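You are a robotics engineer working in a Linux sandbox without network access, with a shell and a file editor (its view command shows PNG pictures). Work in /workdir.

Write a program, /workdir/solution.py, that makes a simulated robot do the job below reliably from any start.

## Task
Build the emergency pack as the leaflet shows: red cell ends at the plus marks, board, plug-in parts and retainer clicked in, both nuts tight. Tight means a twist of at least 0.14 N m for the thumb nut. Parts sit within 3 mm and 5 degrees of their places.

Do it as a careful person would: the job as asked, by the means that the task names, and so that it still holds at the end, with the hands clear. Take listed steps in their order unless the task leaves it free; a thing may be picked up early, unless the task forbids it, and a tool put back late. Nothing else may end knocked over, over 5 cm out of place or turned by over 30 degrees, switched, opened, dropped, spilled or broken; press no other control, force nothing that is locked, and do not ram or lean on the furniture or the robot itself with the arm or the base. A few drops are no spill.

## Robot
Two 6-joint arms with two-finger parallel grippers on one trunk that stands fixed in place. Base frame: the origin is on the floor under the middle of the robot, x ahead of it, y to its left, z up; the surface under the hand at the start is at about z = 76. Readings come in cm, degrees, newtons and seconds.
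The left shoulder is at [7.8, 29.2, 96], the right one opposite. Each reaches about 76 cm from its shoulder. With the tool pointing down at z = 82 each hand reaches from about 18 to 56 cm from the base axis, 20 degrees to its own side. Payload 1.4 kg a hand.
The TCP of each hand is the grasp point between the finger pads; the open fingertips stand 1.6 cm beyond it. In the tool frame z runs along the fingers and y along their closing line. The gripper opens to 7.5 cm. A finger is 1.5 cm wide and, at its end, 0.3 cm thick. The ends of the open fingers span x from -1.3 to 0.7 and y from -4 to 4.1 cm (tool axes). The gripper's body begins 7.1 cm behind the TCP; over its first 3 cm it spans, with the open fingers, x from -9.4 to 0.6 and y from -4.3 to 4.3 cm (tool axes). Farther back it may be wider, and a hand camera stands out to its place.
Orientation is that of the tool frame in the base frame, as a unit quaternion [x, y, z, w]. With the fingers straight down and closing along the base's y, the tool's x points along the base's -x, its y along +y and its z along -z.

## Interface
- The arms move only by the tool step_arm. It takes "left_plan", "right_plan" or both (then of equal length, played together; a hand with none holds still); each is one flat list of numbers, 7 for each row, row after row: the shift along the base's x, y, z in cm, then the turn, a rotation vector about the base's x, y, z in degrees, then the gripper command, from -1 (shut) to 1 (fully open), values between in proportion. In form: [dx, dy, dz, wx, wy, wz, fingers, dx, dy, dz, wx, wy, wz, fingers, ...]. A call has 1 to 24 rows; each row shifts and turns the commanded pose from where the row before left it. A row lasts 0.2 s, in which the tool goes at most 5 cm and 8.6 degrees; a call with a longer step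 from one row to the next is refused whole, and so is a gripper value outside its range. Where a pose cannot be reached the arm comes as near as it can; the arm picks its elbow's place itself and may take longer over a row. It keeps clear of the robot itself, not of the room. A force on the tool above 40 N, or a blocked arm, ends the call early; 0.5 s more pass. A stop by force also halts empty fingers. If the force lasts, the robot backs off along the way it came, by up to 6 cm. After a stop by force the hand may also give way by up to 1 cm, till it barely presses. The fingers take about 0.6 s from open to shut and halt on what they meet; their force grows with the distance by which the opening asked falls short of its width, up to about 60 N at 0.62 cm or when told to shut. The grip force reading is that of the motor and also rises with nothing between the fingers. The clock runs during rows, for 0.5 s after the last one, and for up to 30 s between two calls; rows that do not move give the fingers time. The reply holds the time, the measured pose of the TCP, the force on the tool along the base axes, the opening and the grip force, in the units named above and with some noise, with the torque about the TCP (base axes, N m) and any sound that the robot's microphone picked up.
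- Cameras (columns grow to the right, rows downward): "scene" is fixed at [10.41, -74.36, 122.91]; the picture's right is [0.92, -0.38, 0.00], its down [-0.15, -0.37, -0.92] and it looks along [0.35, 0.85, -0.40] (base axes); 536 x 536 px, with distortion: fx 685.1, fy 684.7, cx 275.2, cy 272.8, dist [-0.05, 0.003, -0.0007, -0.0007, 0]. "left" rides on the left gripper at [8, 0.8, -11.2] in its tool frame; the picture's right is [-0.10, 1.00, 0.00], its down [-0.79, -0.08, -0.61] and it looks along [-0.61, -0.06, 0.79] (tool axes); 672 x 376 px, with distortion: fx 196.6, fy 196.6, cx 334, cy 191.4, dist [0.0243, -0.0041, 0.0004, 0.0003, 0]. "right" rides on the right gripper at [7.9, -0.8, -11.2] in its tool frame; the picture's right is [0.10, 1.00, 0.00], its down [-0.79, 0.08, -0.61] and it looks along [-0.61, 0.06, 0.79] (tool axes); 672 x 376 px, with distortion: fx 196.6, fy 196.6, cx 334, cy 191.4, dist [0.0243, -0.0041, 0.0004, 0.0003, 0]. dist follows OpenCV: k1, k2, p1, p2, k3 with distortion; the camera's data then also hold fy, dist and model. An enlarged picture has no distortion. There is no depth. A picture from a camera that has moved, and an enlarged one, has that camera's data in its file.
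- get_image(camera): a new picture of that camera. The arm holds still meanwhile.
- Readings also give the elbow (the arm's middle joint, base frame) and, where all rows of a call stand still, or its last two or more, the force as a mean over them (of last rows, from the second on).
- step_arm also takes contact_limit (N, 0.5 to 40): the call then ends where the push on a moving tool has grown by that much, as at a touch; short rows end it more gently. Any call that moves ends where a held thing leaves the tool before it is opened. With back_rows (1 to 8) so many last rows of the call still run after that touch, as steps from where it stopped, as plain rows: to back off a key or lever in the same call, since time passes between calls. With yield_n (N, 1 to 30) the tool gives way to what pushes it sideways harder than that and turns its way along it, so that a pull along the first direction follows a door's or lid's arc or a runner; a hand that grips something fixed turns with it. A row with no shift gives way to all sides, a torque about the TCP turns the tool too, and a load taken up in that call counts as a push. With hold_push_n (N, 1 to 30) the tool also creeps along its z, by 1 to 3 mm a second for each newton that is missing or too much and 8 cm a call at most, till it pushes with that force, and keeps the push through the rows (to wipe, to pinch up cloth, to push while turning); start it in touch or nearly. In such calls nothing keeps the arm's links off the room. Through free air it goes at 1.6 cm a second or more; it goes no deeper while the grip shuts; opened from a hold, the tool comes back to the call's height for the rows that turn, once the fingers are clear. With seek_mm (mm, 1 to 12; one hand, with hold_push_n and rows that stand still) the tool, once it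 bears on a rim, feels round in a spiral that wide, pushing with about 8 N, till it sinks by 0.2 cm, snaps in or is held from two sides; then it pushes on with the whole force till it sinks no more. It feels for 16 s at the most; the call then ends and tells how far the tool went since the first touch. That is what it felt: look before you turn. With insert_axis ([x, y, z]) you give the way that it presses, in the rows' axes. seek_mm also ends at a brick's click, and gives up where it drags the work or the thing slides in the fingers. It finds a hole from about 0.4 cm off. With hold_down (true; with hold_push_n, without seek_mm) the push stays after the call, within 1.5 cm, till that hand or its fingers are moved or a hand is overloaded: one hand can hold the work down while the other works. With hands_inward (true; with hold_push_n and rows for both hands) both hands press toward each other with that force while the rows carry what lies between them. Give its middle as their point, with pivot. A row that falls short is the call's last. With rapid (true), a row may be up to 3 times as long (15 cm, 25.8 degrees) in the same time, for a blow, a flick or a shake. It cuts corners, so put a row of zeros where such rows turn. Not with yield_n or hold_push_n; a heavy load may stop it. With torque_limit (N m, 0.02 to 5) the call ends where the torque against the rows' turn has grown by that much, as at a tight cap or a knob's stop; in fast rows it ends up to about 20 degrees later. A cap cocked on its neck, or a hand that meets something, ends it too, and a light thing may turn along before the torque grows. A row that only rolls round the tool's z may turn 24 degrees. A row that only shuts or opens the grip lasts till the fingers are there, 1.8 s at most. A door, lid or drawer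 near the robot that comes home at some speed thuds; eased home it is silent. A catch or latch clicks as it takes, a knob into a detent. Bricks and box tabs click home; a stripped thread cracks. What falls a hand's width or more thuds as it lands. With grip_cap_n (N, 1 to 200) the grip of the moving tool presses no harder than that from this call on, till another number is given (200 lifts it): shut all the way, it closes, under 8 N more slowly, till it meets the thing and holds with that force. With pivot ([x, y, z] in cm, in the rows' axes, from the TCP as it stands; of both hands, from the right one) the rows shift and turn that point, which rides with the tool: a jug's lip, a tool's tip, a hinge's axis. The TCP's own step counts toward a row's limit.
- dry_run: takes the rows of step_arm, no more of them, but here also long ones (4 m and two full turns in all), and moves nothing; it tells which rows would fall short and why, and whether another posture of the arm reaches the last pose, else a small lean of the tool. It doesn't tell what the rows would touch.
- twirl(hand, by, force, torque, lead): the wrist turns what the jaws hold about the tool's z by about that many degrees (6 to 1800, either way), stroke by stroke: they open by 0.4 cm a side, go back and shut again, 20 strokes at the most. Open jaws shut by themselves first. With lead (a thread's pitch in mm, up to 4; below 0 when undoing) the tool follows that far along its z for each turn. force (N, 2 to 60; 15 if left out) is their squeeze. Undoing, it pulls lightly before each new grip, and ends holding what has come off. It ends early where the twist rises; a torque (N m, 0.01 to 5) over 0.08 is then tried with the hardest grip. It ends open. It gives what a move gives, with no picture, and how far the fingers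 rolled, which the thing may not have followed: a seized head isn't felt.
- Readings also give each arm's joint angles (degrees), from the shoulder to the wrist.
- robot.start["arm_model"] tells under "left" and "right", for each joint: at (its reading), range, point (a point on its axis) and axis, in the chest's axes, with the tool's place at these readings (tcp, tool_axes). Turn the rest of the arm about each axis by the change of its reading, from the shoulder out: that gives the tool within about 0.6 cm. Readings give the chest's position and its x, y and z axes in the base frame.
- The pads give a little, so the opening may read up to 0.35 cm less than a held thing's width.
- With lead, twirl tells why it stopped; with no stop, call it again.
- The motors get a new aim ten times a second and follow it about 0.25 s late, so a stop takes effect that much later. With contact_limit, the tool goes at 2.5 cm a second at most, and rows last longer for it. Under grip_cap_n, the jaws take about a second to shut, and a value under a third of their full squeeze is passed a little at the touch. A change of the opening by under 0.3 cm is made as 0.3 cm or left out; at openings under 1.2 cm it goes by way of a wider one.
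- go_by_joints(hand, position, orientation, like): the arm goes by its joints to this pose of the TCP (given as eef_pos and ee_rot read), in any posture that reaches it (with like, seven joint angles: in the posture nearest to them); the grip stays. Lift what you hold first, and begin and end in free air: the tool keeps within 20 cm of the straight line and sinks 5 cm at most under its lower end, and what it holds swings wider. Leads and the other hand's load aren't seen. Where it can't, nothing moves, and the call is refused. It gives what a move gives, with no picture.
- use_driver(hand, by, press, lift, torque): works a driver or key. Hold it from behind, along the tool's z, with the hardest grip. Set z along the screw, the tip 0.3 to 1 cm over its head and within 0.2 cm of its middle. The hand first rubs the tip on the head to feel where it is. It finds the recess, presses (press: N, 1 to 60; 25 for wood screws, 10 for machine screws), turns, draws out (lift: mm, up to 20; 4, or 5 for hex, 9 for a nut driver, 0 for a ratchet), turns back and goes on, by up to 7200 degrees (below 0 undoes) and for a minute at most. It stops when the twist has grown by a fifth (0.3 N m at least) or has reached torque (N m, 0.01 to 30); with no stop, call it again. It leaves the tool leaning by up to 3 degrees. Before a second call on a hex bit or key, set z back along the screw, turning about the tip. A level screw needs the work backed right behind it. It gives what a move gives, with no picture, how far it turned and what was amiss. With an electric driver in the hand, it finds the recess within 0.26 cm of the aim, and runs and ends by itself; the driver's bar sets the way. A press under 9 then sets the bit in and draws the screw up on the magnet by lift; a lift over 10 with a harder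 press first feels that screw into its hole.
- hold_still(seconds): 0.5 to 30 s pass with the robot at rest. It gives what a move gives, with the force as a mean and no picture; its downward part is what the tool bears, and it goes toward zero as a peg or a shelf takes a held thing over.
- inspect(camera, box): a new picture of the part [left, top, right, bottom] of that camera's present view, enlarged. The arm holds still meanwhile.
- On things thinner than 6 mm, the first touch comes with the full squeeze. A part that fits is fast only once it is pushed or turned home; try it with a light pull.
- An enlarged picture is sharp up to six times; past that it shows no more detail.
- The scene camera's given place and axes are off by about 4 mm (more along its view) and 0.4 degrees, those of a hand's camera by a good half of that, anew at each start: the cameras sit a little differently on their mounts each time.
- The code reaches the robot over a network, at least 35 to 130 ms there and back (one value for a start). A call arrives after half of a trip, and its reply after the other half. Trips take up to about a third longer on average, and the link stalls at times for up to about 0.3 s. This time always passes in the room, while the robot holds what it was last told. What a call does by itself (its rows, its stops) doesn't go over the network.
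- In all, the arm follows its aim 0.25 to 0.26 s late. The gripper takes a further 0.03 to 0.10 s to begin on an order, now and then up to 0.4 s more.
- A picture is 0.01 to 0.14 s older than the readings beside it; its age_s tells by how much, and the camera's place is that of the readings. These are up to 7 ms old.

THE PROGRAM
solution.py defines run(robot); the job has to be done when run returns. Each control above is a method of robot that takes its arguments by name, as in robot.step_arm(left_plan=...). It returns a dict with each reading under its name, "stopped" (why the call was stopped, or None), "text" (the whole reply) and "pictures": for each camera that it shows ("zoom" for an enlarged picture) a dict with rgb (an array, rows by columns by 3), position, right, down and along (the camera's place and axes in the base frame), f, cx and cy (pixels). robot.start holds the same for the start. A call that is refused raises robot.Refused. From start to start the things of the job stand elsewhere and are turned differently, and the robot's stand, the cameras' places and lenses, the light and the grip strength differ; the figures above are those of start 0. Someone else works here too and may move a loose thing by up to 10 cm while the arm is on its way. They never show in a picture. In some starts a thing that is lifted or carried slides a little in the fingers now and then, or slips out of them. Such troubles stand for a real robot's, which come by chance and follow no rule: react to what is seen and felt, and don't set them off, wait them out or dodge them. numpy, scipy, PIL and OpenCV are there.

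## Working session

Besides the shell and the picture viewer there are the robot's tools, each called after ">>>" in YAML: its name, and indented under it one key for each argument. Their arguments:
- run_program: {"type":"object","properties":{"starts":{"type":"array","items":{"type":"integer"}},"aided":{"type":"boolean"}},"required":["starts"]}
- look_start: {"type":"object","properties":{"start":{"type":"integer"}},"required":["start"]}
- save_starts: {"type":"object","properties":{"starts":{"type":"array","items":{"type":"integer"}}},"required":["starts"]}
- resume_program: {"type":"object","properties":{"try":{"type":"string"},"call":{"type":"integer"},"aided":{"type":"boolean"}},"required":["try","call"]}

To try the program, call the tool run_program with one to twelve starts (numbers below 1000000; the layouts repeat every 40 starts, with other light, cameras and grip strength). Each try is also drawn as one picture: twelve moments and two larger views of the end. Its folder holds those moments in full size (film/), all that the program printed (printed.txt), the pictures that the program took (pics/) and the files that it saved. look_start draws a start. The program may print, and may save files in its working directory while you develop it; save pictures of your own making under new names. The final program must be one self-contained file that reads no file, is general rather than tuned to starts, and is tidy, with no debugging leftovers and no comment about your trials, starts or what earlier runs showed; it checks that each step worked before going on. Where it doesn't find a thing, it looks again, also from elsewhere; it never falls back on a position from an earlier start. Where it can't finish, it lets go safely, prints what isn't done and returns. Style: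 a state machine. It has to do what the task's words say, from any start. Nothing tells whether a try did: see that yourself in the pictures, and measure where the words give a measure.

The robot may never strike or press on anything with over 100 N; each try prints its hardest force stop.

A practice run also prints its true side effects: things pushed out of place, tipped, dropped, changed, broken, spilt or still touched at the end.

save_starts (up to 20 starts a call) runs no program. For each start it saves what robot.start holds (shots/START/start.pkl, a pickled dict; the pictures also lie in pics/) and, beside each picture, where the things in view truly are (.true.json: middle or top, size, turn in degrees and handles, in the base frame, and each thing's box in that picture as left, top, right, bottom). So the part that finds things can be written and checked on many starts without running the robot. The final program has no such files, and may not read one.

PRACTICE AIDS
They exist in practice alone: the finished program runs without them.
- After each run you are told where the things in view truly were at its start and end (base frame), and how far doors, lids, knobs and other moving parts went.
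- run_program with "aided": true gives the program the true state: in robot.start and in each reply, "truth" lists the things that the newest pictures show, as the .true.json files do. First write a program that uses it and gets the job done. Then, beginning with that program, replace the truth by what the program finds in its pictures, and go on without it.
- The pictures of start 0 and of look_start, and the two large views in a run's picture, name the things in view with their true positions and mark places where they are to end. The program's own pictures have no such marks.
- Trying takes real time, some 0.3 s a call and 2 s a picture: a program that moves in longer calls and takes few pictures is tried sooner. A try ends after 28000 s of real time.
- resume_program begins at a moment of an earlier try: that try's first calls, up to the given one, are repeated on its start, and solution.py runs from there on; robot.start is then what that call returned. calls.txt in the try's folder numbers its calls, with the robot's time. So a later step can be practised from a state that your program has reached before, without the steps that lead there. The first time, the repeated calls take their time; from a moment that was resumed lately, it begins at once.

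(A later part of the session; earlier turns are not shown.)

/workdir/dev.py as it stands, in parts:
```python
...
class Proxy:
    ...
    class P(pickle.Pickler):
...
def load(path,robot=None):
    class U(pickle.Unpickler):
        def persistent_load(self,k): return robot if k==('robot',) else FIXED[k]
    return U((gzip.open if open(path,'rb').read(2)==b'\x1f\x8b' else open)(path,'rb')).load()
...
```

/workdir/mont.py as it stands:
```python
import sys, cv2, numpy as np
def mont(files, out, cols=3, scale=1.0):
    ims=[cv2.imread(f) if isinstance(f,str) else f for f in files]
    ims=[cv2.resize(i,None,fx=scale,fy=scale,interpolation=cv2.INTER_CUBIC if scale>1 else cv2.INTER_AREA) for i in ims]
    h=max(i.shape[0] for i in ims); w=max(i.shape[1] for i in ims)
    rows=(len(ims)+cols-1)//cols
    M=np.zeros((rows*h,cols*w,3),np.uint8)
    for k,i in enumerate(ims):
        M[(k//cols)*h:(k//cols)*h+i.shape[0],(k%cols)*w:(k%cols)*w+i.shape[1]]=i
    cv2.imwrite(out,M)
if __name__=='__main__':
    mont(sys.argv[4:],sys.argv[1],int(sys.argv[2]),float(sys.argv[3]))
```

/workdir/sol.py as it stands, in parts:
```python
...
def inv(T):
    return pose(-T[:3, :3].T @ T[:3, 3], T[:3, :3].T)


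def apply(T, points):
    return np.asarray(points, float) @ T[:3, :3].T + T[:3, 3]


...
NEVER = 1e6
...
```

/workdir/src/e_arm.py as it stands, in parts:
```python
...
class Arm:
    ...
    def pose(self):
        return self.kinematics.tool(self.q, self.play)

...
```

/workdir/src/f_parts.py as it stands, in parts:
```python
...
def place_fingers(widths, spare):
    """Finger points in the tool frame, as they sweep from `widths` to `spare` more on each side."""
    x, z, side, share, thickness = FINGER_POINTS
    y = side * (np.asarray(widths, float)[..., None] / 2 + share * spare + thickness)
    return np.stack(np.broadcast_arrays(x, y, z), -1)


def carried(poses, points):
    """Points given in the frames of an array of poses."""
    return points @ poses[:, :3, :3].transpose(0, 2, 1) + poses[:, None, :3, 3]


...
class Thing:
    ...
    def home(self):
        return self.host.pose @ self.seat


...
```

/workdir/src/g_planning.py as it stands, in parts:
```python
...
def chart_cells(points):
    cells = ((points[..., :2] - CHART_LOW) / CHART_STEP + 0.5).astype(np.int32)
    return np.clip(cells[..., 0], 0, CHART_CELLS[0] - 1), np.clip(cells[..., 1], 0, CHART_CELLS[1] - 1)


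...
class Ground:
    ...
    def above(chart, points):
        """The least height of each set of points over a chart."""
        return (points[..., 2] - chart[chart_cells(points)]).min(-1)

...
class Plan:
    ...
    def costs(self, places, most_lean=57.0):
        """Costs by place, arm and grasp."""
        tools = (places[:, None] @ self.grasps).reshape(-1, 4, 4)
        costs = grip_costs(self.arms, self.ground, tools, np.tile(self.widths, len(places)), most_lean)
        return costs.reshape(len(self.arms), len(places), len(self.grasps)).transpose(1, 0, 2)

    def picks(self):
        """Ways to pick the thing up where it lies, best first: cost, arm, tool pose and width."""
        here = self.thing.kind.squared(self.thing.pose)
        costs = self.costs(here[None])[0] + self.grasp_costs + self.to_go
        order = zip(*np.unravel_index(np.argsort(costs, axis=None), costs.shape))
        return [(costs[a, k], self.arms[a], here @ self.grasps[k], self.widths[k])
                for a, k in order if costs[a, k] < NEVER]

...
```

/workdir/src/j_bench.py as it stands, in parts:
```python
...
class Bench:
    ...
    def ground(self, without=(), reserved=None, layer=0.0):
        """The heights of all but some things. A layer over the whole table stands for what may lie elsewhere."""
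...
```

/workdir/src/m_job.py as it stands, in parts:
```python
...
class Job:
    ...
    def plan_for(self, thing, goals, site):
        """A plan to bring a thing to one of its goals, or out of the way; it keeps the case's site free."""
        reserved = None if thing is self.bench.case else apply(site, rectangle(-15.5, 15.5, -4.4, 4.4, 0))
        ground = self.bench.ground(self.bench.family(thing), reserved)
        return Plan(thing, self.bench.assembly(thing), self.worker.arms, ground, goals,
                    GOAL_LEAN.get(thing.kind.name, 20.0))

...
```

>>> run_program:
  starts: [0]
  aided: true

```text
start 0: the program ran to its end; ended at 1404 s after 1225 calls; force stops 0; side effects: none; picture: runs/024_start0/film.png
truly, at the start (base frame, cm): pack case middle [39.2, 5.8, 78.5], turned -90.0 degrees; battery cell middle [28.8, -13.8, 77.0], turned -136.0 degrees; battery cell middle [32.8, -20.2, 77.3], turned 76.0 degrees; battery cell middle [47.4, -28.1, 76.7], turned -54.0 degrees; pack cover middle [23.3, 9.3, 77.3], turned 94.0 degrees; control board middle [51.4, -9.4, 77.0], turned 81.0 degrees; fuse carrier middle [46.2, 42.2, 77.1], turned -42.0 degrees; current selector middle [24.9, 32.3, 76.6], turned 60.0 degrees; test button middle [51.8, 4.7, 76.5], turned -12.0 degrees; lamp terminal middle [30.6, 19.8, 76.5], turned -35.0 degrees; mains terminal middle [29.5, 31.7, 76.5], turned -156.0 degrees; cell retainer middle [38.3, 32.8, 77.5], turned 163.0 degrees; thumb nut middle [31.4, -0.1, 76.6], turned -91.0 degrees; thumb nut middle [22.3, -11.1, 76.6], turned -122.0 degrees; cell rest middle [29.9, -22.1, 76.8], turned -81.0 degrees; kitting block middle [43.8, 35.4, 76.6], turned -117.0 degrees
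truly, at the end (base frame, cm): pack case middle [39.2, 5.6, 78.5], turned -90.0 degrees; battery cell middle [28.8, -13.8, 77.0], turned -136.0 degrees; battery cell middle [41.1, -20.0, 76.7], turned -180.0 degrees; battery cell middle [47.4, -28.1, 76.7], turned -54.0 degrees; pack cover middle [23.3, 9.3, 77.3], turned 94.0 degrees; control board middle [39.2, 1.2, 77.7], turned -90.0 degrees; fuse carrier middle [39.2, 6.3, 78.0], turned 90.0 degrees; current selector middle [39.2, 4.3, 78.2], turned -90.0 degrees; test button middle [39.2, -0.8, 78.6], turned -95.0 degrees; lamp terminal middle [39.2, -3.4, 78.1], turned 90.0 degrees; mains terminal middle [39.2, -5.4, 78.1], turned 90.0 degrees; cell retainer middle [38.3, 32.8, 77.5], turned 163.0 degrees; thumb nut middle [31.4, -0.1, 76.6], turned -91.0 degrees; thumb nut middle [37.0, -35.8, 76.6], turned 148.0 degrees; cell rest middle [29.9, -22.1, 76.8], turned -81.0 degrees; kitting block middle [43.8, 35.4, 76.6], turned -117.0 degrees
```

```bash
cd /workdir && grep -v -E "^    view|examine|found" runs/024_start0/log.txt | cut -c1-230 | sed -n 1,150p
```

```text
[0] t=0 cpu=1 SURVEY 
[59] t=35 cpu=10 CALIBRATE 
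  misses [1. 1. 1. 1. 2. 2. 2. 2. 2. 2. 2. 3. 3. 3. 3. 3. 3. 3. 3. 3. 3. 3. 3. 4. 4. 4. 4. 5.]
   left [ 0.72  0.14 -0.02 -3.02  1.17 -2.4   0.    0.06  0.11  0.77  1.77 -0.   -0.    0.05 -0.06  0.03  0.06  0.07  0.08 -0.14  0.21 -0.11 -0.46  0.02]
   right [-0.12 -1.42 -0.1  -1.52 -0.1  -4.21  0.    0.12  0.23  0.78  1.79  0.   -0.   -0.01 -0.06  0.05 -0.02  0.05  0.24  0.22 -0.05 -0.2  -0.42  0.3 ]
   cover 93.7 err [1.12 0.03 0.  ] (true yaw 94.0 tilt 0)
   case -89.7 err [ 0.91 -0.05 -0.03] (true yaw -90.0 tilt 0)
   leaflet -87.0 err [1.39 0.36 0.  ] (true yaw -87.0 tilt 0)
[119] t=114 cpu=28 LOCATE 
[249] t=303 cpu=70 LOCATE 
[249] t=303 cpu=71 CHOOSE 
[249] t=303 cpu=72 PICK board
  pick right board [52.43 -9.51 77.05] width 2.20 lean/y (5, 171) q [ 26.  68.  42.  66.  86. -55.]
    29 board s0.10 n650 sw0.001 moved [ 0.21 -0.41 -0.03] [ 0.  -0.  -1.5]
  TROUBLE the board is not where it was
[253] t=309 cpu=73 RECOVER board
[256] t=313 cpu=73 CHOOSE board
[256] t=313 cpu=73 LOCATE board
[280] t=345 cpu=77 LOCATE board
[280] t=345 cpu=77 CHOOSE board
[280] t=345 cpu=78 PICK board
  pick right board [ 46.27 -16.2   77.05] width 2.20 lean/y (0, 168) q [ 23.  49.  81.  50.  90. -55.]
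    32 board s0.82 n653 sw0.001 moved [0.05 0.05 0.02] [-0.  -0.1  0.2]
   descend 1.39:1 0.95:1 0.42:1 0.01:0
    33 held_board s0.79 n511 sw-0.000 moved [-0.01 -0.   -0.  ] [ 0.1 -0.3 -0. ]
   -> True opening 2.13
[297] t=363 cpu=79 CARRY board
  hover right [ 33.32 -38.    78.24] lean/y (0, 90) q [-14.  28. 119.  34.  90. -14.]
[299] t=367 cpu=79 SET_DOWN board
    34 held_board s0.83 n509 sw0.001 moved [ 0.01 -0.01 -0.02] [-0.   0.   0.1]
   descend 0.95:1 0.83:7 0.71:11 0.75:6 0.78:2
[311] t=378 cpu=79 CHOOSE board
[311] t=378 cpu=80 PICK board
  pick right board [ 33.98 -38.04  77.05] width 2.20 lean/y (0, 180) q [ -7.  19. 133.  28.  90. -97.]
    35 board s0.80 n1195 sw0.007 moved [0.06 0.06 0.12] [-0.2 -0.4  0.1]
   descend 1.37:2 0.94:1 0.41:2 0.01:2
    36 held_board s0.79 n1149 sw0.002 moved [ 0.01 -0.01 -0.03] [-0.   0.1 -0. ]
   -> True opening 2.1
[326] t=393 cpu=81 CARRY board
  hover right [40.17  2.15 78.86] lean/y (0, 90) q [40. 63. 52. 65. 90. 39.]
[328] t=398 cpu=82 INSERT board
    37 held_board s0.78 n1020 sw0.001 moved [-0.   -0.    0.01] [ 0.  -0.1  0. ]
    38 case s0.81 n437 sw0.001 moved [ 0.24 -0.12  0.05] [-0.1 -0.1 -0.3]
    39 held_board s0.74 n1021 sw0.001 moved [-0.01 -0.    0.  ] [0.  0.1 0. ]
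    40 case s0.85 n393 sw0.001 moved [-0.1   0.1   0.03] [ 0.  -0.   0.1]
   #354 step_arm {} F [2.7, 2.8, 5.5] o 2.1 z 78.8 | heard: snap
   push 0.96:2 0.88:2 0.70:0 0.62:1 0.46:1 0.26:1 0.15:1 -0.00:3 -0.02:6 -0.05:5 -0.09:6 -0.20:7* -0.18:4 -0.07:0
   entered (np.float64(-0.07260277270933102), True)
[358] t=425 cpu=84 CHECK board
    41 case s0.77 n1082 sw-0.000 moved [-0.04  0.11 -0.  ] [ 0.  -0.1  0.3]
    42 seat_board s0.76 n1018 sw-0.001 moved [ 0.    0.   -0.08] [-0.   0.5 -0.1]
   misfit (array([ 0.01,  0.  , -0.08]), np.float64(0.48281732978107395))
   truth in case board [4.4  0.02 1.7 ] want [ 4.4  -0.    1.65] yaw -1.0 tilt 0 case [39.2, 5.9, 78.5] -89.0
[360] t=426 cpu=85 CHOOSE board
[360] t=426 cpu=87 PICK selector
  pick left selector [25.91 32.3  76.6 ] width 1.40 lean/y (15, 150) q [-22.  24. 133.  35.  81.  37.]
    43 selector s0.70 n147 sw-0.011 moved [ 0.08 -0.18 -0.03] [-0.3  0.5 -0.7]
   descend 0.91:1 0.39:2 -0.00:0
    44 held_selector s0.84 n123 sw-0.007 moved [-0.06  0.02 -0.01] [ 0.3 -0.9  0.1]
   -> True opening 1.29
[375] t=445 cpu=87 CARRY selector
  hover left [30.02 44.05 77.84] lean/y (16, 180) q [-43.  34. 115.  42.  79.  45.]
[377] t=448 cpu=87 SET_DOWN selector
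    45 held_selector s0.85 n122 sw-0.006 moved [ 0.    0.01 -0.  ] [-0.5 -0.3 -0.2]
   descend 0.88:-1 0.64:-1 0.48:2 0.41:7 0.47:3 0.50:-0
[388] t=458 cpu=88 CHOOSE selector
[388] t=458 cpu=90 PICK selector
  pick left selector [29.96 43.82 76.6 ] width 1.40 lean/y (50, -180) q [ -6.  19. 145.   9. 140.  81.]
    46 selector s0.84 n140 sw-0.024 moved [-0.02  0.   -0.15] [0.2 0.3 1. ]
   descend 0.97:1 0.45:0 -0.02:0
    47 held_selector s0.88 n53 sw-0.012 moved [-0.08  0.02  0.  ] [ 0.1 -0.8 -0.2]
   -> True opening 1.26
[401] t=473 cpu=90 CARRY selector
  hover left [30.02 44.94 78.48] lean/y (41, 180) q [-50.  54.  92.  67.  66.  32.]
[403] t=479 cpu=91 SET_DOWN selector
    48 held_selector s0.88 n52 sw-0.043 moved [-0.01 -0.03  0.05] [-0.1 -0.7 -0.1]
   descend 0.87:-0 0.61:-0 0.46:1 0.43:1 0.40:4 0.39:8 0.45:-3
[416] t=491 cpu=91 CHOOSE selector
[416] t=491 cpu=93 PICK selector
  pick left selector [29.98 43.81 77.  ] width 1.40 lean/y (0, -179) q [-37.  23. 126.  32.  90.  53.]
    49 selector s0.78 n118 sw-0.019 moved [-0.08 -0.07 -0.05] [-0.2 -0.1  0.4]
   descend 0.96:2 0.43:2 -0.01:2
    50 held_selector s0.78 n73 sw-0.018 moved [-0.22 -0.03  0.5 ] [0.3 3.5 0.1]
      wide [0.7  0.78 0.62 0.78 0.58 0.5 ]
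   -> True opening 1.29
[429] t=505 cpu=94 CARRY selector
  hover left [40.22  5.37 80.01] lean/y (4, 1) q [ 39.  45.  82.  50.  87. -50.]
[432] t=513 cpu=94 INSERT selector
    51 held_selector s0.87 n55 sw-0.015 moved [-0.01 -0.01  0.03] [0.1 0.5 0.1]
    52 board s0.84 n523 sw-0.005 moved [ 0.17 -0.02 -0.07] [-0.3 -0.  -0.1]
    53 held_selector s0.89 n61 sw-0.008 moved [-0.   -0.   -0.02] [-0.  -0.4  0. ]
    54 board s0.84 n532 sw-0.007 moved [-0.05 -0.09 -0.01] [-0.   0.1 -0.1]
   push 1.00:2 0.78:0 0.58:1 0.46:2 0.32:1 0.28:6 0.22:7 0.18:8 0.17:12 0.13:14 0.11:18 0.07:20 -0.02:24 -0.06:27 0.15:11 0.27:5 0.29:0
   entered (np.float64(0.2949177161927281), False)
[460] t=538 cpu=96 PRESS selector
    55 board s0.73 n1176 sw-0.000 moved [-0.01  0.03 -0.  ] [ 0.1  0.1 -0.1]
   push 0.61:0 0.49:-1 0.37:1 0.28:2 0.24:3 0.07:2 0.02:3 -0.08:4 -0.16:5 -0.29:4 -0.42:4 -0.81:4 -0.72:2
[483] t=559 cpu=97 PRESS selector
    56 board s0.75 n1148 sw0.001 moved [-0.01 -0.25  0.03] [-0.1  0.  -0.2]
   push 0.67:0 0.49:1 0.34:1 0.31:2 0.25:3 0.21:6 0.21:8 0.16:13 0.10:14 0.06:18 0.04:19 -0.01:22 -0.14:25 -0.21:28 -0.44:28 -0.61:29 -0.67:32 -0.72:34 -0.10:23 0.15:10 0.23:5 0.26:4 0.29:4 0.34:2
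[517] t=588 cpu=97 CHECK selector
    57 board s0.76 n1190 sw0.001 moved [-0.02  0.04  0.  ] [0.1 0.  0. ]
    58 seat_selector s0.59 n120 sw0.025 moved [-0.04  0.04 -0.67] [-1.4 -2.3  0.2]
   misfit (array([-0.06,  0.05, -0.67]), np.float64(2.6781651167355345))
   truth in case selector [ 1.3  -0.02  2.2 ] want [ 0.8 -0.   1.9] yaw -1.0 tilt 49 case [39.2, 5.7, 78.5] -89.0
[519] t=589 cpu=98 CHOOSE selector
[519] t=589 cpu=100 PICK fuse
  pick left fuse [47.25 42.06 77.1 ] width 2.70 lean/y (50, 48) q [-31.  37. 111.  13.  43. -65.]
    59 fuse s0.91 n146 sw-0.019 moved [ 0.07  0.06 -0.15] [-0.4 -0.7  0.1]
   descend 0.83:1 0.38:1 0.02:0
    60 held_fuse s0.90 n105 sw-0.011 moved [0.01 0.02 0.06] [ 0.2  1.5 -0.4]
   -> True opening 2.55
[531] t=605 cpu=101 CARRY fuse
  hover left [29.98 42.9  78.53] lean/y (38, 0) q [  2.  28. 143.  11. 128. -88.]
[533] t=611 cpu=102 SET_DOWN fuse
    61 held_fuse s0.93 n105 sw-0.004 moved [ 0.01  0.   -0.02] [-0.1  0.2 -0. ]
   descend 0.95:1 0.71:1 0.52:2 0.38:3 0.33:3 0.31:6 0.43:-1
[545] t=622 cpu=102 CHOOSE fuse
[545] t=622 cpu=104 PICK fuse
  pick left fuse [30.02 44.22 77.  ] width 2.70 lean/y (0, -180) q [-38.  23. 125.  32.  90.  52.]
    62 fuse s0.78 n171 sw-0.025 moved [-0.09  0.02 -0.07] [-0.1  0.1  0. ]
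   descend 0.85:2 0.36:2 0.03:1
    63 held_fuse s0.82 n139 sw-0.011 moved [-0.45  0.04  0.76] [-0.4  3.8  0. ]
      wide [0.71 0.82 0.64 0.82 0.61 0.57]
   -> True opening 2.59
[560] t=641 cpu=105 CARRY fuse
  hover left [40.29  7.51 80.3 ] lean/y (4, 0) q [ 37.  43.  86.  49.  87. -53.]
[563] t=649 cpu=106 INSERT fuse
    64 held_fuse s0.81 n113 sw-0.006 moved [-0.01  0.    0.02] [ 0.   0.6 -0.1]
    65 board s0.88 n509 sw-0.007 moved [ 0.08  0.14 -0.12] [-0.4  0.2  0.3]
    66 held_fuse s0.83 n125 sw-0.007 moved [0. 0. 0.] [-0.1  0.1  0.1]
    67 board s0.71 n459 sw-0.013 moved [-0.09 -0.17  0.04] [ 0.1  0.  -0.2]
   push 0.82:1 0.71:0 0.54:0 0.37:0 0.25:1 0.11:1 -0.02:2 -0.04:3 -0.11:7 -0.14:9 -0.14:12 -0.19:14 -0.26:18 -0.31:21 -0.33:26 -0.12:8 -0.07:4 -0.01:1
   entered (np.float64(-0.012238031460000798), False)
[595] t=678 cpu=107 PRESS fuse
    68 board s0.51 n779 sw0.001 moved [ 0.04  0.11 -0.  ] [-0.1 -0.   0. ]
  TROUBLE the board is not where it was
[599] t=682 cpu=108 RECOVER fuse
[602] t=686 cpu=108 CHOOSE fuse
[602] t=686 cpu=108 LOCATE fuse
[628] t=725 cpu=114 LOCATE fuse
[628] t=725 cpu=114 CHOOSE fuse
[628] t=725 cpu=116 PICK mains
  pick left mains [30.44 31.64 76.55] width 2.30 lean/y (5, 114) q [ -8.  27. 124.  35.  89.  16.]
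    71 mains s0.83 n230 sw-0.011 moved [ 0.05 -0.03 -0.02] [-0.2  0.4  0. ]
   descend 0.85:1 0.41:2 -0.06:2
    72 held_mains s0.76 n248 sw-0.016 moved [-0.05  0.02  0.03] [0.5 0.4 0.1]
   -> True opening 2.2
[645] t=745 cpu=117 CARRY mains
  hover left [29.97 43.43 77.81] lean/y (5, 0) q [ -18.   16.  140.   22.   94. -108.]
```

```bash
cd /workdir && d=runs/024_start0/dbg; python3 mont.py tmp/m.jpg 3 0.75 $d/049*jpg $d/050*jpg $d/053*jpg $d/062*jpg $d/063*jpg $d/066*jpg; grep -v -E "^    view|examine|found" runs/024_start0/log.txt | cut -c1-200 | sed -n '150,400p' | grep -v -E "descend|hover|^\[.*(CHOOSE|CARRY)"
```

```text
[647] t=750 cpu=117 SET_DOWN mains
    73 held_mains s0.77 n248 sw-0.014 moved [ 0.01 -0.   -0.01] [-0.2  0.5 -0.1]
[658] t=760 cpu=119 PICK mains
  pick left mains [29.99 44.27 76.55] width 2.30 lean/y (50, -180) q [ -7.  19. 145.   8. 140.  79.]
   -> False opening 2.9
  pick left mains [29.99 44.27 76.55] width 2.30 lean/y (35, 0) q [  0.  28. 143.   9. 125. -89.]
    74 mains s0.78 n170 sw-0.017 moved [-0.03 -0.05 -0.04] [ 0.4 -0.1 -0. ]
    75 held_mains s0.84 n144 sw-0.001 moved [-0.09  0.02 -0.01] [-0.4 -0.6  0. ]
   -> True opening 2.17
[676] t=784 cpu=122 SET_DOWN mains
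    76 held_mains s0.79 n168 sw-0.007 moved [-0.01 -0.    0.03] [ 0.  -0.9  0. ]
[687] t=794 cpu=124 PICK mains
  pick left mains [33.99 23.72 77.  ] width 2.30 lean/y (5, 0) q [ 18.  21. 128.  30.  85. -72.]
    77 mains s0.78 n159 sw-0.018 moved [ 0.03  0.11 -0.06] [-0.2  0.1 -0.3]
    78 held_mains s0.89 n119 sw-0.012 moved [-0.45  0.04  0.65] [-0.3  3.6  0.1]
      wide [0.71 0.89 0.72 0.87 0.47 0.38]
   -> True opening 2.2
[703] t=813 cpu=125 INSERT mains
    79 held_mains s0.92 n91 sw-0.009 moved [-0.01 -0.    0.02] [0.1 0.  0.1]
    80 board s0.86 n495 sw-0.006 moved [ 0.1   0.11 -0.1 ] [0.1 0.1 0.1]
    81 held_mains s0.89 n102 sw-0.009 moved [0.01 0.01 0.  ] [-0.1  0.2 -0.1]
    82 board s0.87 n500 sw-0.004 moved [-0.13 -0.14  0.  ] [-0.3  0.2 -0.2]
   push 0.87:-0 0.71:1 0.59:1 0.47:2 0.27:0 0.18:2 0.13:5 0.12:6 0.08:9 0.03:10 0.01:11 -0.01:13 -0.08:15 -0.13:17 -0.16:20 -0.20:25 -0.29:27 -0.04:14 0.06:6 0.10:5 0.18:0
   entered (np.float64(0.18256988562472998), False)
[740] t=845 cpu=126 PRESS mains
    83 board s0.64 n930 sw0.002 moved [0.06 0.06 0.03] [ 0.1 -0.1  0.1]
   push 0.70:0 0.56:-0 0.36:0 0.25:0 0.13:0 0.07:2 0.05:3 -0.01:7 -0.03:7 -0.10:11 -0.14:11 -0.16:12 -0.21:17 -0.28:20 -0.31:22 -0.41:25 -0.50:28 -0.67:28 -0.90:29 -0.36:22 -0.11:11 -0.01:2
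[772] t=877 cpu=127 PRESS mains
    84 board s0.66 n900 sw0.002 moved [-0.07  0.07  0.03] [ 0.2  0.  -0. ]
   push 0.64:1 0.58:0 0.42:0 0.24:1 0.12:1 0.02:3 -0.01:5 -0.04:6 -0.07:6 -0.11:10 -0.14:11 -0.19:15 -0.27:16 -0.32:20 -0.40:24 -0.48:25 -0.53:27 -0.67:30 -0.86:30 -0.34:21 -0.13:10 -0.08:5 -0.02:3 -0
[806] t=905 cpu=128 CHECK mains
    85 board s0.69 n929 sw0.001 moved [ 0.02 -0.07 -0.  ] [ 0.1 -0.1 -0.1]
    86 seat_mains s0.30 n126 sw0.023 moved [ 0.09 -0.26 -0.76] [1.6 1.8 0.6]
   misfit None
   truth in case mains [11.   0.   2.1] want [10.4  0.   1.9] yaw 180.0 tilt 58 case [39.2, 5.7, 78.5] -90.0
[808] t=906 cpu=130 PICK lamp
  pick left lamp [31.68 19.76 76.55] width 1.80 lean/y (0, 55) q [ 24.  27. 122.  31.  90. -12.]
    87 lamp s0.69 n168 sw-0.001 moved [ 0.01  0.13 -0.01] [-0.  0. -0.]
    88 held_lamp s0.77 n131 sw-0.018 moved [-0.05  0.02  0.01] [-0.1 -2.4  0. ]
   -> True opening 1.68
[828] t=932 cpu=131 SET_DOWN lamp
    89 held_lamp s0.77 n129 sw-0.021 moved [-0.   -0.    0.01] [-0.3 -0.1 -0.1]
[839] t=942 cpu=133 PICK lamp
  pick left lamp [30.01 43.97 76.55] width 1.80 lean/y (50, -180) q [ -6.  19. 144.   9. 140.  81.]
    90 lamp s0.76 n141 sw-0.011 moved [-0.04 -0.14 -0.13] [0.2 0.2 0.3]
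    91 held_lamp s0.93 n66 sw-0.018 moved [-0.07  0.01  0.03] [ 0.1  0.6 -0.2]
   -> True opening 1.68
[855] t=964 cpu=135 SET_DOWN lamp
    92 held_lamp s0.90 n56 sw-0.027 moved [-0.52 -0.01  0.79] [-0.1 -2.3  0.2]
      wide [0.71 0.9  0.73 0.54 0.37 0.69]
  TROUBLE the lamp has slid in the hand
[857] t=965 cpu=135 RECOVER lamp
[863] t=980 cpu=137 SET_DOWN lamp
    93 held_lamp s0.93 n58 sw-0.018 moved [-0.02  0.    0.03] [ 0.  -0.3 -0.1]
[873] t=988 cpu=139 PICK lamp
  pick left lamp [30.09 43.99 77.  ] width 1.80 lean/y (5, -180) q [-35.  20. 128.  29.  94.  55.]
    94 lamp s0.61 n136 sw-0.018 moved [-0.01 -0.1  -0.05] [ 0.1  0.1 -0.3]
    95 held_lamp s0.82 n92 sw-0.017 moved [-0.27 -0.03  0.4 ] [0.2 3.4 0.2]
      wide [0.71 0.82 0.51 0.81 0.47 0.37]
   -> True opening 1.68
[893] t=1016 cpu=141 INSERT lamp
    96 held_lamp s0.79 n99 sw0.030 moved [0.5  0.21 0.53] [ -0.8 -15.9  -0.2]
      wide [0.69 0.72 0.61 0.66 0.79 0.63]
  TROUBLE the lamp has slid in the hand
[895] t=1018 cpu=142 RECOVER lamp
[900] t=1029 cpu=144 SET_DOWN lamp
    97 held_lamp s0.78 n95 sw-0.014 moved [-0.59 -0.14 -0.37] [ 1.4 16.2  0.6]
      wide [0.28 0.45 0.37 0.78 0.49 0.77]
  TROUBLE the lamp has slid in the hand
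[902] t=1030 cpu=144 RECOVER lamp
[907] t=1042 cpu=146 INSERT lamp
    98 held_lamp s0.75 n74 sw-0.001 moved [ 0.02 -0.01  0.  ] [ 0.2  1.  -0.4]
    99 board s0.89 n612 sw-0.006 moved [ 0.12  0.08 -0.11] [ 0.   0.2 -0. ]
    100 held_lamp s0.84 n84 sw-0.008 moved [-0.03  0.01  0.01] [-0.3 -0.9  0.6]
    101 board s0.85 n603 sw-0.004 moved [-0.12 -0.12  0.01] [-0.3  0.  -0.1]
   push 0.72:1 0.56:0 0.46:1 0.37:2 0.22:1 0.18:4 0.13:8 0.14:11 0.10:12 0.08:14 0.02:17 -0.03:21 -0.08:24 -0.10:24 -0.18:27 0.02:14 0.15:9 0.21:1
   entered (np.float64(0.20952587753566831), False)
[939] t=1070 cpu=148 PRESS lamp
    102 board s0.52 n566 sw0.001 moved [ 0.04 -0.02  0.01] [ 0.3 -0.  -0.1]
   push 0.72:0 0.55:2 0.46:1 0.20:0 0.12:1 -0.03:2 -0.07:5 -0.08:5 -0.12:7 -0.17:11 -0.20:12 -0.23:12 -0.26:13 -0.31:18 -0.39:22 -0.46:23 -0.50:25 -0.63:29 -0.81:30 -0.35:20 -0.19:8 -0.11:6 -0.03:1
[974] t=1105 cpu=149 PRESS lamp
    103 board s0.52 n528 sw0.001 moved [-0.07  0.09  0.02] [ 0.1 -0.1  0.1]
   push 0.68:-0 0.51:-1 0.34:-0 0.22:0 0.08:1 -0.01:1 -0.03:2 -0.07:5 -0.11:6 -0.18:9 -0.22:11 -0.27:13 -0.29:17 -0.35:20 -0.40:22 -0.49:24 -0.57:26 -0.68:28 -0.81:30 -0.36:19 -0.21:9 -0.12:4 -0.08:0
[1004] t=1130 cpu=149 CHECK lamp
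    104 board s0.54 n525 sw0.003 moved [-0.07  0.02  0.04] [-0.2 -0.1 -0.1]
    105 seat_lamp s0.29 n118 sw-0.004 moved [ 0.12 -0.22 -0.71] [4.2 1.  0.3]
   misfit None
   truth in case lamp [9.1 0.  2.1] want [8.4 0.  1.9] yaw 180.0 tilt 67 case [39.2, 5.6, 78.5] -90.0
[1006] t=1131 cpu=152 PICK button
  pick left button [52.89  4.57 76.55] width 1.10 lean/y (15, 78) q [29. 66. 48. 52. 94. 16.]
    106 button s0.86 n162 sw-0.006 moved [ 0.    0.18 -0.03] [ 0.2  0.4 -0. ]
    107 held_button s0.87 n127 sw-0.010 moved [0.05 0.02 0.08] [0.4 0.  0.2]
   -> True opening 0.94
[1027] t=1159 cpu=153 SET_DOWN button
    108 held_button s0.88 n127 sw-0.011 moved [-0.  0.  0.] [-0.8  0.   0.1]
[1039] t=1170 cpu=156 PICK button
  pick left button [30.02 42.01 76.55] width 1.10 lean/y (50, -180) q [ -2.  20. 143.  15. 140.  88.]
    109 button s0.88 n161 sw-0.008 moved [ 0.17 -0.06 -0.1 ] [-0.4 -0.3  0.2]
    110 held_button s0.90 n93 sw0.000 moved [-0.05  0.02 -0.01] [-0.1  0.2 -0.2]
   -> True opening 0.94
[1054] t=1191 cpu=158 SET_DOWN button
    111 held_button s0.97 n89 sw0.004 moved [ 0.01  0.   -0.01] [-0.   0.2 -0.1]
[1065] t=1200 cpu=160 PICK button
  pick left button [30.02 43.79 77.7 ] width 1.10 lean/y (0, -179) q [-37.  22. 125.  33.  90.  53.]
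    112 button s0.82 n158 sw-0.001 moved [-0.   -0.07 -0.01] [-0.3  0.1 -2.5]
    113 held_button s0.72 n94 sw-0.005 moved [-0.03  0.02  0.  ] [-0.2 -0.1  9.4]
   -> True opening 0.98
[1085] t=1224 cpu=161 INSERT button
    114 held_button s0.79 n69 sw0.003 moved [ 0.01  0.   -0.02] [-0.  -0.  -4.5]
    115 board s0.83 n452 sw-0.007 moved [ 0.19  0.01 -0.1 ] [-0.1  0.1  0. ]
    116 held_button s0.81 n76 sw-0.003 moved [-0.01 -0.    0.02] [0.  0.1 1.2]
    117 board s0.85 n446 sw-0.005 moved [-0.11 -0.13 -0.01] [-0.1  0.2 -0.1]
   #1111 step_arm {} F [-1.6, 0.3, 9.7] o 0.98 z 80.24 | heard: snap
   push 0.96:1 0.82:1 0.68:2 0.65:2 0.56:5 0.51:7 0.44:6 0.33:5 0.21:7 0.09:7 0.06:10 -0.07:11* 0.01:7 0.05:3 0.09:2
   entered (np.float64(0.09188381426946535), True)
[1116] t=1251 cpu=162 CHECK button
    118 board s0.79 n377 sw0.002 moved [ 0.01 -0.03  0.03] [-0.1  0.1 -0.1]
    119 seat_button s0.83 n146 sw0.016 moved [0.   0.03 0.07] [-0.1 -0.   0. ]
   misfit (array([0.  , 0.03, 0.07]), np.float64(0.11109307287542669))
   truth in case button [6.4 0.  2.6] want [6.4 0.  2.6] yaw -5.0 tilt 0 case [39.2, 5.6, 78.5] -90.0
[1118] t=1252 cpu=164 PICK cell 3
  pick right cell 3 [ 33.85 -20.12  77.31] width 1.43 lean/y (1, 76) q [ 15.  29. 116.  36.  89.  29.]
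    120 cell 3 s0.82 n165 sw0.000 moved [ 0.06 -0.14  0.01] [ 0.8 -0.7 -0.5]
    121 held_cell 3 s0.85 n116 sw-0.005 moved [-0.03  0.01  0.03] [ 0.  -0.4  0.3]
   -> True opening 1.29
[1137] t=1277 cpu=165 SET_DOWN cell 3
    122 held_cell 3 s0.86 n116 sw-0.003 moved [ 0.01 -0.01 -0.01] [-0.   0.1 -0.1]
[1147] t=1286 cpu=168 PICK nut 1
  pick right nut 1 [ 23.47 -11.19  76.65] width 2.16 lean/y (4, -180) q [ 51.  23. 128.  30.  86. -39.]
    123 nut 1 s0.70 n149 sw-0.007 moved [-0.09  0.19  0.01] [-1.1 -3.  -0. ]
    124 held_nut 1 s0.68 n119 sw-0.012 moved [-0.02  0.    0.03] [ 0.2 -1.2  0. ]
      wide [0.68 0.69 0.7  0.7  0.64 0.71]
   -> True opening 2.06
[1165] t=1308 cpu=169 SET_DOWN nut 1
    125 held_nut 1 s0.72 n120 sw-0.013 moved [ 0.    0.01 -0.  ] [-0.3 -0.2 -0. ]
  TROUBLE there is no way to go on with the cell 1
[1177] t=1318 cpu=171 RECOVER cell 1
  TROUBLE there is no way to go on with the cell 1
[1180] t=1324 cpu=172 RECOVER cell 1
  TROUBLE there is no way to go on with the cell 1
[1183] t=1329 cpu=173 RECOVER cell 1
  TROUBLE there is no way to go on with the cell 1
[1185] t=1332 cpu=175 RECOVER cell 1
  TROUBLE there is no way to go on with the cell 1
[1187] t=1336 cpu=176 RECOVER cell 1
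  TROUBLE there is no way to go on with the cell 1
[1189] t=1339 cpu=177 RECOVER cell 1
  TROUBLE there is no way to go on with the cell 1
[1191] t=1342 cpu=178 RECOVER cell 1
  TROUBLE there is no way to go on with the cell 1
[1193] t=1346 cpu=180 RECOVER cell 1
  TROUBLE there is no way to go on with the cell 1
[1195] t=1350 cpu=181 RECOVER cell 1
  TROUBLE there is no way to go on with the cell 1
[1197] t=1354 cpu=182 RECOVER cell 1
  TROUBLE there is no way to go on with the cell 1
[1199] t=1357 cpu=184 RECOVER cell 1
  TROUBLE there is no way to go on with the cell 1
[1201] t=1361 cpu=185 RECOVER cell 1
  TROUBLE there is no way to go on with the cell 1
[1203] t=1364 cpu=187 RECOVER cell 1
  TROUBLE there is no way to go on with the cell 1
[1205] t=1368 cpu=188 RECOVER cell 1
  TROUBLE there is no way to go on with the cell 1
[1207] t=1372 cpu=189 RECOVER cell 1
  TROUBLE there is no way to go on with the cell 1
[1209] t=1375 cpu=191 RECOVER cell 1
  TROUBLE there is no way to go on with the cell 1
[1211] t=1379 cpu=192 RECOVER cell 1
  TROUBLE there is no way to go on with the cell 1
[1213] t=1382 cpu=194 RECOVER cell 1
```

View /workdir/tmp/m.jpg

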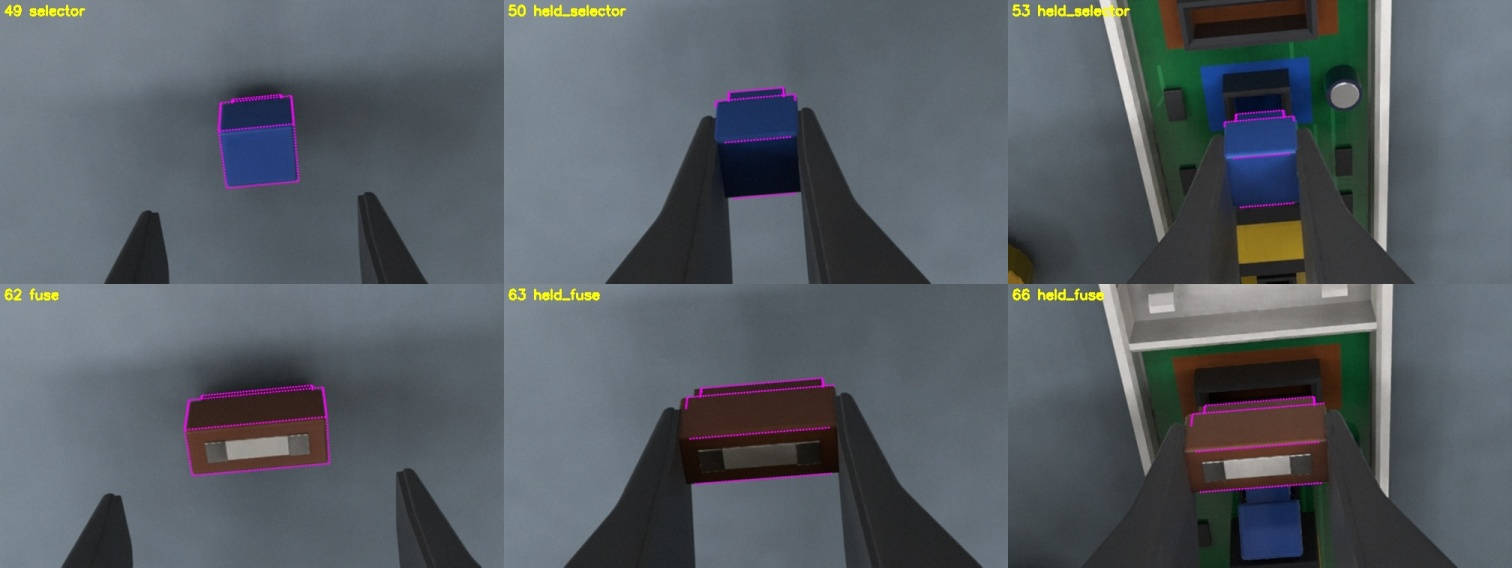

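```bash
cd /workdir && ls runs/024_start0/st | tr '\n' ' ' | cut -c1-1500; cat > tmp/t1.py <<'EOF'
from dev import *
job,*_=load('runs/024_start0/st/1116_CHOOSE.pkl' if os.path.exists('runs/024_start0/st/1116_CHOOSE.pkl') else 'runs/024_start0/st/1118_CHOOSE.pkl'); b=job.bench
for n in ('cell 1','cell 2','cell 3'):
    th=b.things[n]; P=job.plan_for(th,[th.home],b.case.pose)
    c=P.costs(P.goals,30)[0]; print(n,(c<NEVER).sum(1),len(P.grasps),len(P.picks()), b.case.pose[2])
    tools=th.home@P.grasps; lean=np.degrees(np.arccos(-tools[:,2,2])); k=np.flatnonzero((lean<31))
    print('  lean',lean[k].round(),P.widths[k]); print('  tight',P.ground.above(P.ground.heights,carried(tools[k],place_fingers(P.widths[k],0.27))))
    pts=carried(tools[k[:1]],place_fingers(P.widths[k[:1]],0.27))[0]; h=pts[:,2]-P.ground.heights[chart_cells(pts)]; print(apply(inv(b.case.pose),pts[h<0.07]))
EOF
./py tmp/t1.py
```

```text
0000_SURVEY.pkl 0059_CALIBRATE.pkl 0119_LOCATE.pkl 0249_CHOOSE.pkl 0249_LOCATE.pkl 0249_PICK.pkl 0253_RECOVER.pkl 0256_CHOOSE.pkl 0256_LOCATE.pkl 0280_CHOOSE.pkl 0280_LOCATE.pkl 0280_PICK.pkl 0297_CARRY.pkl 0299_SET_DOWN.pkl 0311_CHOOSE.pkl 0311_PICK.pkl 0326_CARRY.pkl 0328_INSERT.pkl 0358_CHECK.pkl 0360_CHOOSE.pkl 0360_PICK.pkl 0375_CARRY.pkl 0377_SET_DOWN.pkl 0388_CHOOSE.pkl 0388_PICK.pkl 0401_CARRY.pkl 0403_SET_DOWN.pkl 0416_CHOOSE.pkl 0416_PICK.pkl 0429_CARRY.pkl 0432_INSERT.pkl 0460_PRESS.pkl 0483_PRESS.pkl 0517_CHECK.pkl 0519_CHOOSE.pkl 0519_PICK.pkl 0531_CARRY.pkl 0533_SET_DOWN.pkl 0545_CHOOSE.pkl 0545_PICK.pkl 0560_CARRY.pkl 0563_INSERT.pkl 0595_PRESS.pkl 0599_RECOVER.pkl 0602_CHOOSE.pkl 0602_LOCATE.pkl 0628_CHOOSE.pkl 0628_LOCATE.pkl 0628_PICK.pkl 0645_CARRY.pkl 0647_SET_DOWN.pkl 0658_CHOOSE.pkl 0658_PICK.pkl 0674_CARRY.pkl 0676_SET_DOWN.pkl 0687_CHOOSE.pkl 0687_PICK.pkl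 0701_CARRY.pkl 0703_INSERT.pkl 0740_PRESS.pkl 0772_PRESS.pkl 0806_CHECK.pkl 0808_CHOOSE.pkl 0808_PICK.pkl 0826_CARRY.pkl 0828_SET_DOWN.pkl 0839_CHOOSE.pkl 0839_PICK.pkl 0853_CARRY.pkl 0855_SET_DOWN.pkl 0857_RECOVER.pkl 0860_CARRY.pkl 0860_CHOOSE.pkl 0863_SET_DOWN.pkl 0873_CHOOSE.pkl 0873_PICK.pkl 0890_CARRY.pkl 0893_INSERT.pkl 0895_RECOVER.pkl 0898_CARRY.pkl 0898_CHOOSE.pkl 0900_SET_DOWN.pkl 0902_RECOVER.pkl 0905_CARRY.pkl 0905_CHOOSE.pkl 0907_INSERT.pkl 0939_PRESS.pkl 0974_PRESS.pkl 1004_CHECK.pkl 1006_CHOOSE.pkl 1006_PICK.pkl 1025_CARRY.pkl 1027_SET_DOWN.pkl 1039_CHOOSE.pkl 1039_PICK.pkl 1052_CARRYTraceback (most recent call last):
  File "/workdir/tmp/t1.py", line 2, in <module>
    job,*_=load('runs/024_start0/st/1116_CHOOSE.pkl' if os.path.exists('runs/024_start0/st/1116_CHOOSE.pkl') else 'runs/024_start0/st/1118_CHOOSE.pkl'); b=job.bench
           ~~~~^^^^^^^^^^^^^^^^^^^^^^^^^^^^^^^^^^^^^^^^^^^^^^^^^^^^^^^^^^^^^^^^^^^^^^^^^^^^^^^^^^^^^^^^^^^^^^^^^^^^^^^^^^^^^^^^^^^^^^^^^^^^^^^^^^^^^^^^
  File "/workdir/dev.py", line 47, in load
    return U((gzip.open if open(path,'rb').read(2)==b'\x1f\x8b' else open)(path,'rb')).load()
           ~~~~~~~~~~~~~~~~~~~~~~~~~~~~~~~~~~~~~~~~~~~~~~~~~~~~~~~~~~~~~~~~~~~~~~~~~~~~~~~~^^
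AttributeError: Can't get attribute 'Refused' on <module '__main__' from '/workdir/tmp/t1.py'>
```

```bash
cd /workdir && sed -i '1a Refused=KeyError' tmp/t1.py && ./py tmp/t1.py
```

```text
cell 1 [0 0] 432 0 [ 0.   -0.01  1.   75.9 ]
  lean [30. 30. 25. 25. 20. 20. 15. 15. 10. 10.  5.  5.  0.  0.  5.  5. 10. 10. 15. 15. 20. 20. 25. 25. 30. 30. 30. 30. 30. 30. 25. 25. 25. 25. 20. 20. 20. 20. 15. 15. 15. 15. 10. 10. 10. 10.  5.  5.  5.  5.  0.  0.  0.  0.
  5.  5.  5.  5. 10. 10. 10. 10. 15. 15. 15. 15. 20. 20. 20. 20. 25. 25. 25. 25. 30. 30. 30. 30.] [1.43 1.43 1.43 1.43 1.43 1.43 1.43 1.43 1.43 1.43 1.43 1.43 1.43 1.43 1.43 1.43 1.43 1.43 1.43 1.43 1.43 1.43 1.43 1.43 1.43 1.43 5.   5.   5.   5.   5.   5.   5.   5.   5.   5.   5.   5.   5.   5.   5.   5.   5.
 5.   5.   5.   5.   5.   5.   5.   5.   5.   5.   5.   5.   5.   5.   5.   5.   5.   5.   5.   5.   5.   5.   5.   5.   5.   5.   5.   5.   5.   5.   5.   5.   5.   5.   5.  ]
  tight [-0.26 -0.22 -0.19 -0.19 -0.16 -0.16 -0.12 -0.12 -0.29 -0.08 -0.3  -0.04  0.01  0.01 -0.03 -0.03 -0.08 -0.29 -0.12 -0.12 -0.15 -0.15 -0.19 -0.19 -0.22 -0.26 -0.69 -0.91 -0.69 -0.91 -0.66 -0.89 -0.66 -0.89 -0.62 -0.86
 -0.62 -0.86 -0.58 -0.82 -0.58 -0.82 -0.54 -0.78 -0.54 -0.78 -0.49 -0.74 -0.49 -0.74 -0.45 -0.7  -0.45 -0.7  -0.49 -0.74 -0.49 -0.74 -0.53 -0.78 -0.53 -0.78 -0.58 -0.82 -0.58 -0.82 -0.62 -0.85 -0.62 -0.85 -0.66 -0.88
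 -0.66 -0.88 -0.69 -0.91 -0.69 -0.91]
[[ -9.31   0.31   0.59]
 [ -9.31   0.     0.77]
 [ -9.29   0.63   0.69]
 [ -8.99   0.63   0.69]
 [ -9.58   1.72   1.05]
 [ -9.21   1.72   1.05]
 [-11.01   1.72   1.05]
 [ -9.58   2.82   1.22]
 [ -9.15   2.82   1.22]
 [ -8.71   2.82   1.22]
 [-11.01   2.82   1.22]
 [-11.45   2.82   1.22]
 [-11.89   2.82   1.22]]
cell 2 [0 0] 432 0 [ 0.   -0.01  1.   75.9 ]
  lean [30. 30. 25. 25. 20. 20. 15. 15. 10. 10.  5.  5.  0.  0.  5.  5. 10. 10. 15. 15. 20. 20. 25. 25. 30. 30. 30. 30. 30. 30. 25. 25. 25. 25. 20. 20. 20. 20. 15. 15. 15. 15. 10. 10. 10. 10.  5.  5.  5.  5.  0.  0.  0.  0.
  5.  5.  5.  5. 10. 10. 10. 10. 15. 15. 15. 15. 20. 20. 20. 20. 25. 25. 25. 25. 30. 30. 30. 30.] [1.43 1.43 1.43 1.43 1.43 1.43 1.43 1.43 1.43 1.43 1.43 1.43 1.43 1.43 1.43 1.43 1.43 1.43 1.43 1.43 1.43 1.43 1.43 1.43 1.43 1.43 5.   5.   5.   5.   5.   5.   5.   5.   5.   5.   5.   5.   5.   5.   5.   5.   5.
 5.   5.   5.   5.   5.   5.   5.   5.   5.   5.   5.   5.   5.   5.   5.   5.   5.   5.   5.   5.   5.   5.   5.   5.   5.   5.   5.   5.   5.   5.   5.   5.   5.   5.   5.  ]
  tight [-0.26 -0.22 -0.19 -0.19 -0.16 -0.16 -0.12 -0.12 -0.08 -0.08 -0.04 -0.04  0.01  0.01 -0.03 -0.03 -0.08 -0.08 -0.12 -0.12 -0.15 -0.15 -0.19 -0.19 -0.22 -0.26 -0.68 -0.9  -0.68 -0.9  -0.65 -0.87 -0.65 -0.87 -0.61 -0.84
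 -0.61 -0.84 -0.57 -0.81 -0.57 -0.81 -0.53 -0.77 -0.53 -0.77 -0.48 -0.73 -0.48 -0.73 -0.44 -0.69 -0.44 -0.69 -0.48 -0.73 -0.48 -0.73 -0.52 -0.77 -0.52 -0.77 -0.56 -0.81 -0.56 -0.81 -0.6  -0.84 -0.6  -0.84 -0.64 -0.87
 -0.64 -0.87 -0.68 -0.9  -0.68 -0.9 ]
[[-6.51  0.31  0.59]
 [-8.49  0.31  0.59]
 [-6.51  0.    0.77]
 [-8.49  0.    0.77]
 [-6.49  0.63  0.69]
 [-6.19  0.63  0.69]
 [-8.51  0.63  0.69]
 [-8.81  0.63  0.69]
 [-6.78  1.72  1.05]
 [-6.41  1.72  1.05]
 [-8.21  1.72  1.05]
 [-6.78  2.82  1.22]
 [-6.35  2.82  1.22]
 [-5.91  2.82  1.22]
 [-8.21  2.82  1.22]
 [-8.65  2.82  1.22]
 [-9.09  2.82  1.22]]
cell 3 [0 0] 432 0 [ 0.   -0.01  1.   75.9 ]
  lean [30. 30. 25. 25. 20. 20. 15. 15. 10. 10.  5.  5.  0.  0.  5.  5. 10. 10. 15. 15. 20. 20. 25. 25. 30. 30. 30. 30. 30. 30. 25. 25. 25. 25. 20. 20. 20. 20. 15. 15. 15. 15. 10. 10. 10. 10.  5.  5.  5.  5.  0.  0.  0.  0.
  5.  5.  5.  5. 10. 10. 10. 10. 15. 15. 15. 15. 20. 20. 20. 20. 25. 25. 25. 25. 30. 30. 30. 30.] [1.43 1.43 1.43 1.43 1.43 1.43 1.43 1.43 1.43 1.43 1.43 1.43 1.43 1.43 1.43 1.43 1.43 1.43 1.43 1.43 1.43 1.43 1.43 1.43 1.43 1.43 5.   5.   5.   5.   5.   5.   5.   5.   5.   5.   5.   5.   5.   5.   5.   5.   5.
 5.   5.   5.   5.   5.   5.   5.   5.   5.   5.   5.   5.   5.   5.   5.   5.   5.   5.   5.   5.   5.   5.   5.   5.   5.   5.   5.   5.   5.   5.   5.   5.   5.   5.   5.  ]
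  tight [-0.26 -0.22 -0.19 -0.19 -0.16 -0.16 -0.12 -0.12 -0.08 -0.08 -0.04 -0.04  0.01  0.01 -0.03 -0.03 -0.08 -0.08 -0.12 -0.12 -0.15 -0.15 -0.19 -0.19 -0.22 -0.26 -0.67 -0.89 -0.67 -0.89 -0.63 -0.86 -0.63 -0.86 -0.6  -0.83
 -0.6  -0.83 -0.56 -0.8  -0.56 -0.8  -0.51 -0.76 -0.51 -0.76 -0.47 -0.72 -0.47 -0.72 -0.42 -0.67 -0.42 -0.67 -0.46 -0.71 -0.46 -0.71 -0.51 -0.76 -0.51 -0.76 -0.55 -0.79 -0.55 -0.79 -0.59 -0.83 -0.59 -0.83 -0.63 -0.86
 -0.63 -0.86 -0.67 -0.88 -0.67 -0.88]
[[-5.69  0.31  0.59]
 [-5.69  0.    0.77]
 [-5.71  0.63  0.69]
 [-6.01  0.63  0.69]
 [-3.98  1.72  1.05]
 [-3.61  1.72  1.05]
 [-5.41  1.72  1.05]
 [-3.98  2.82  1.22]
 [-3.55  2.82  1.22]
 [-3.11  2.82  1.22]
 [-5.41  2.82  1.22]
 [-5.85  2.82  1.22]
 [-6.29  2.82  1.22]]
```

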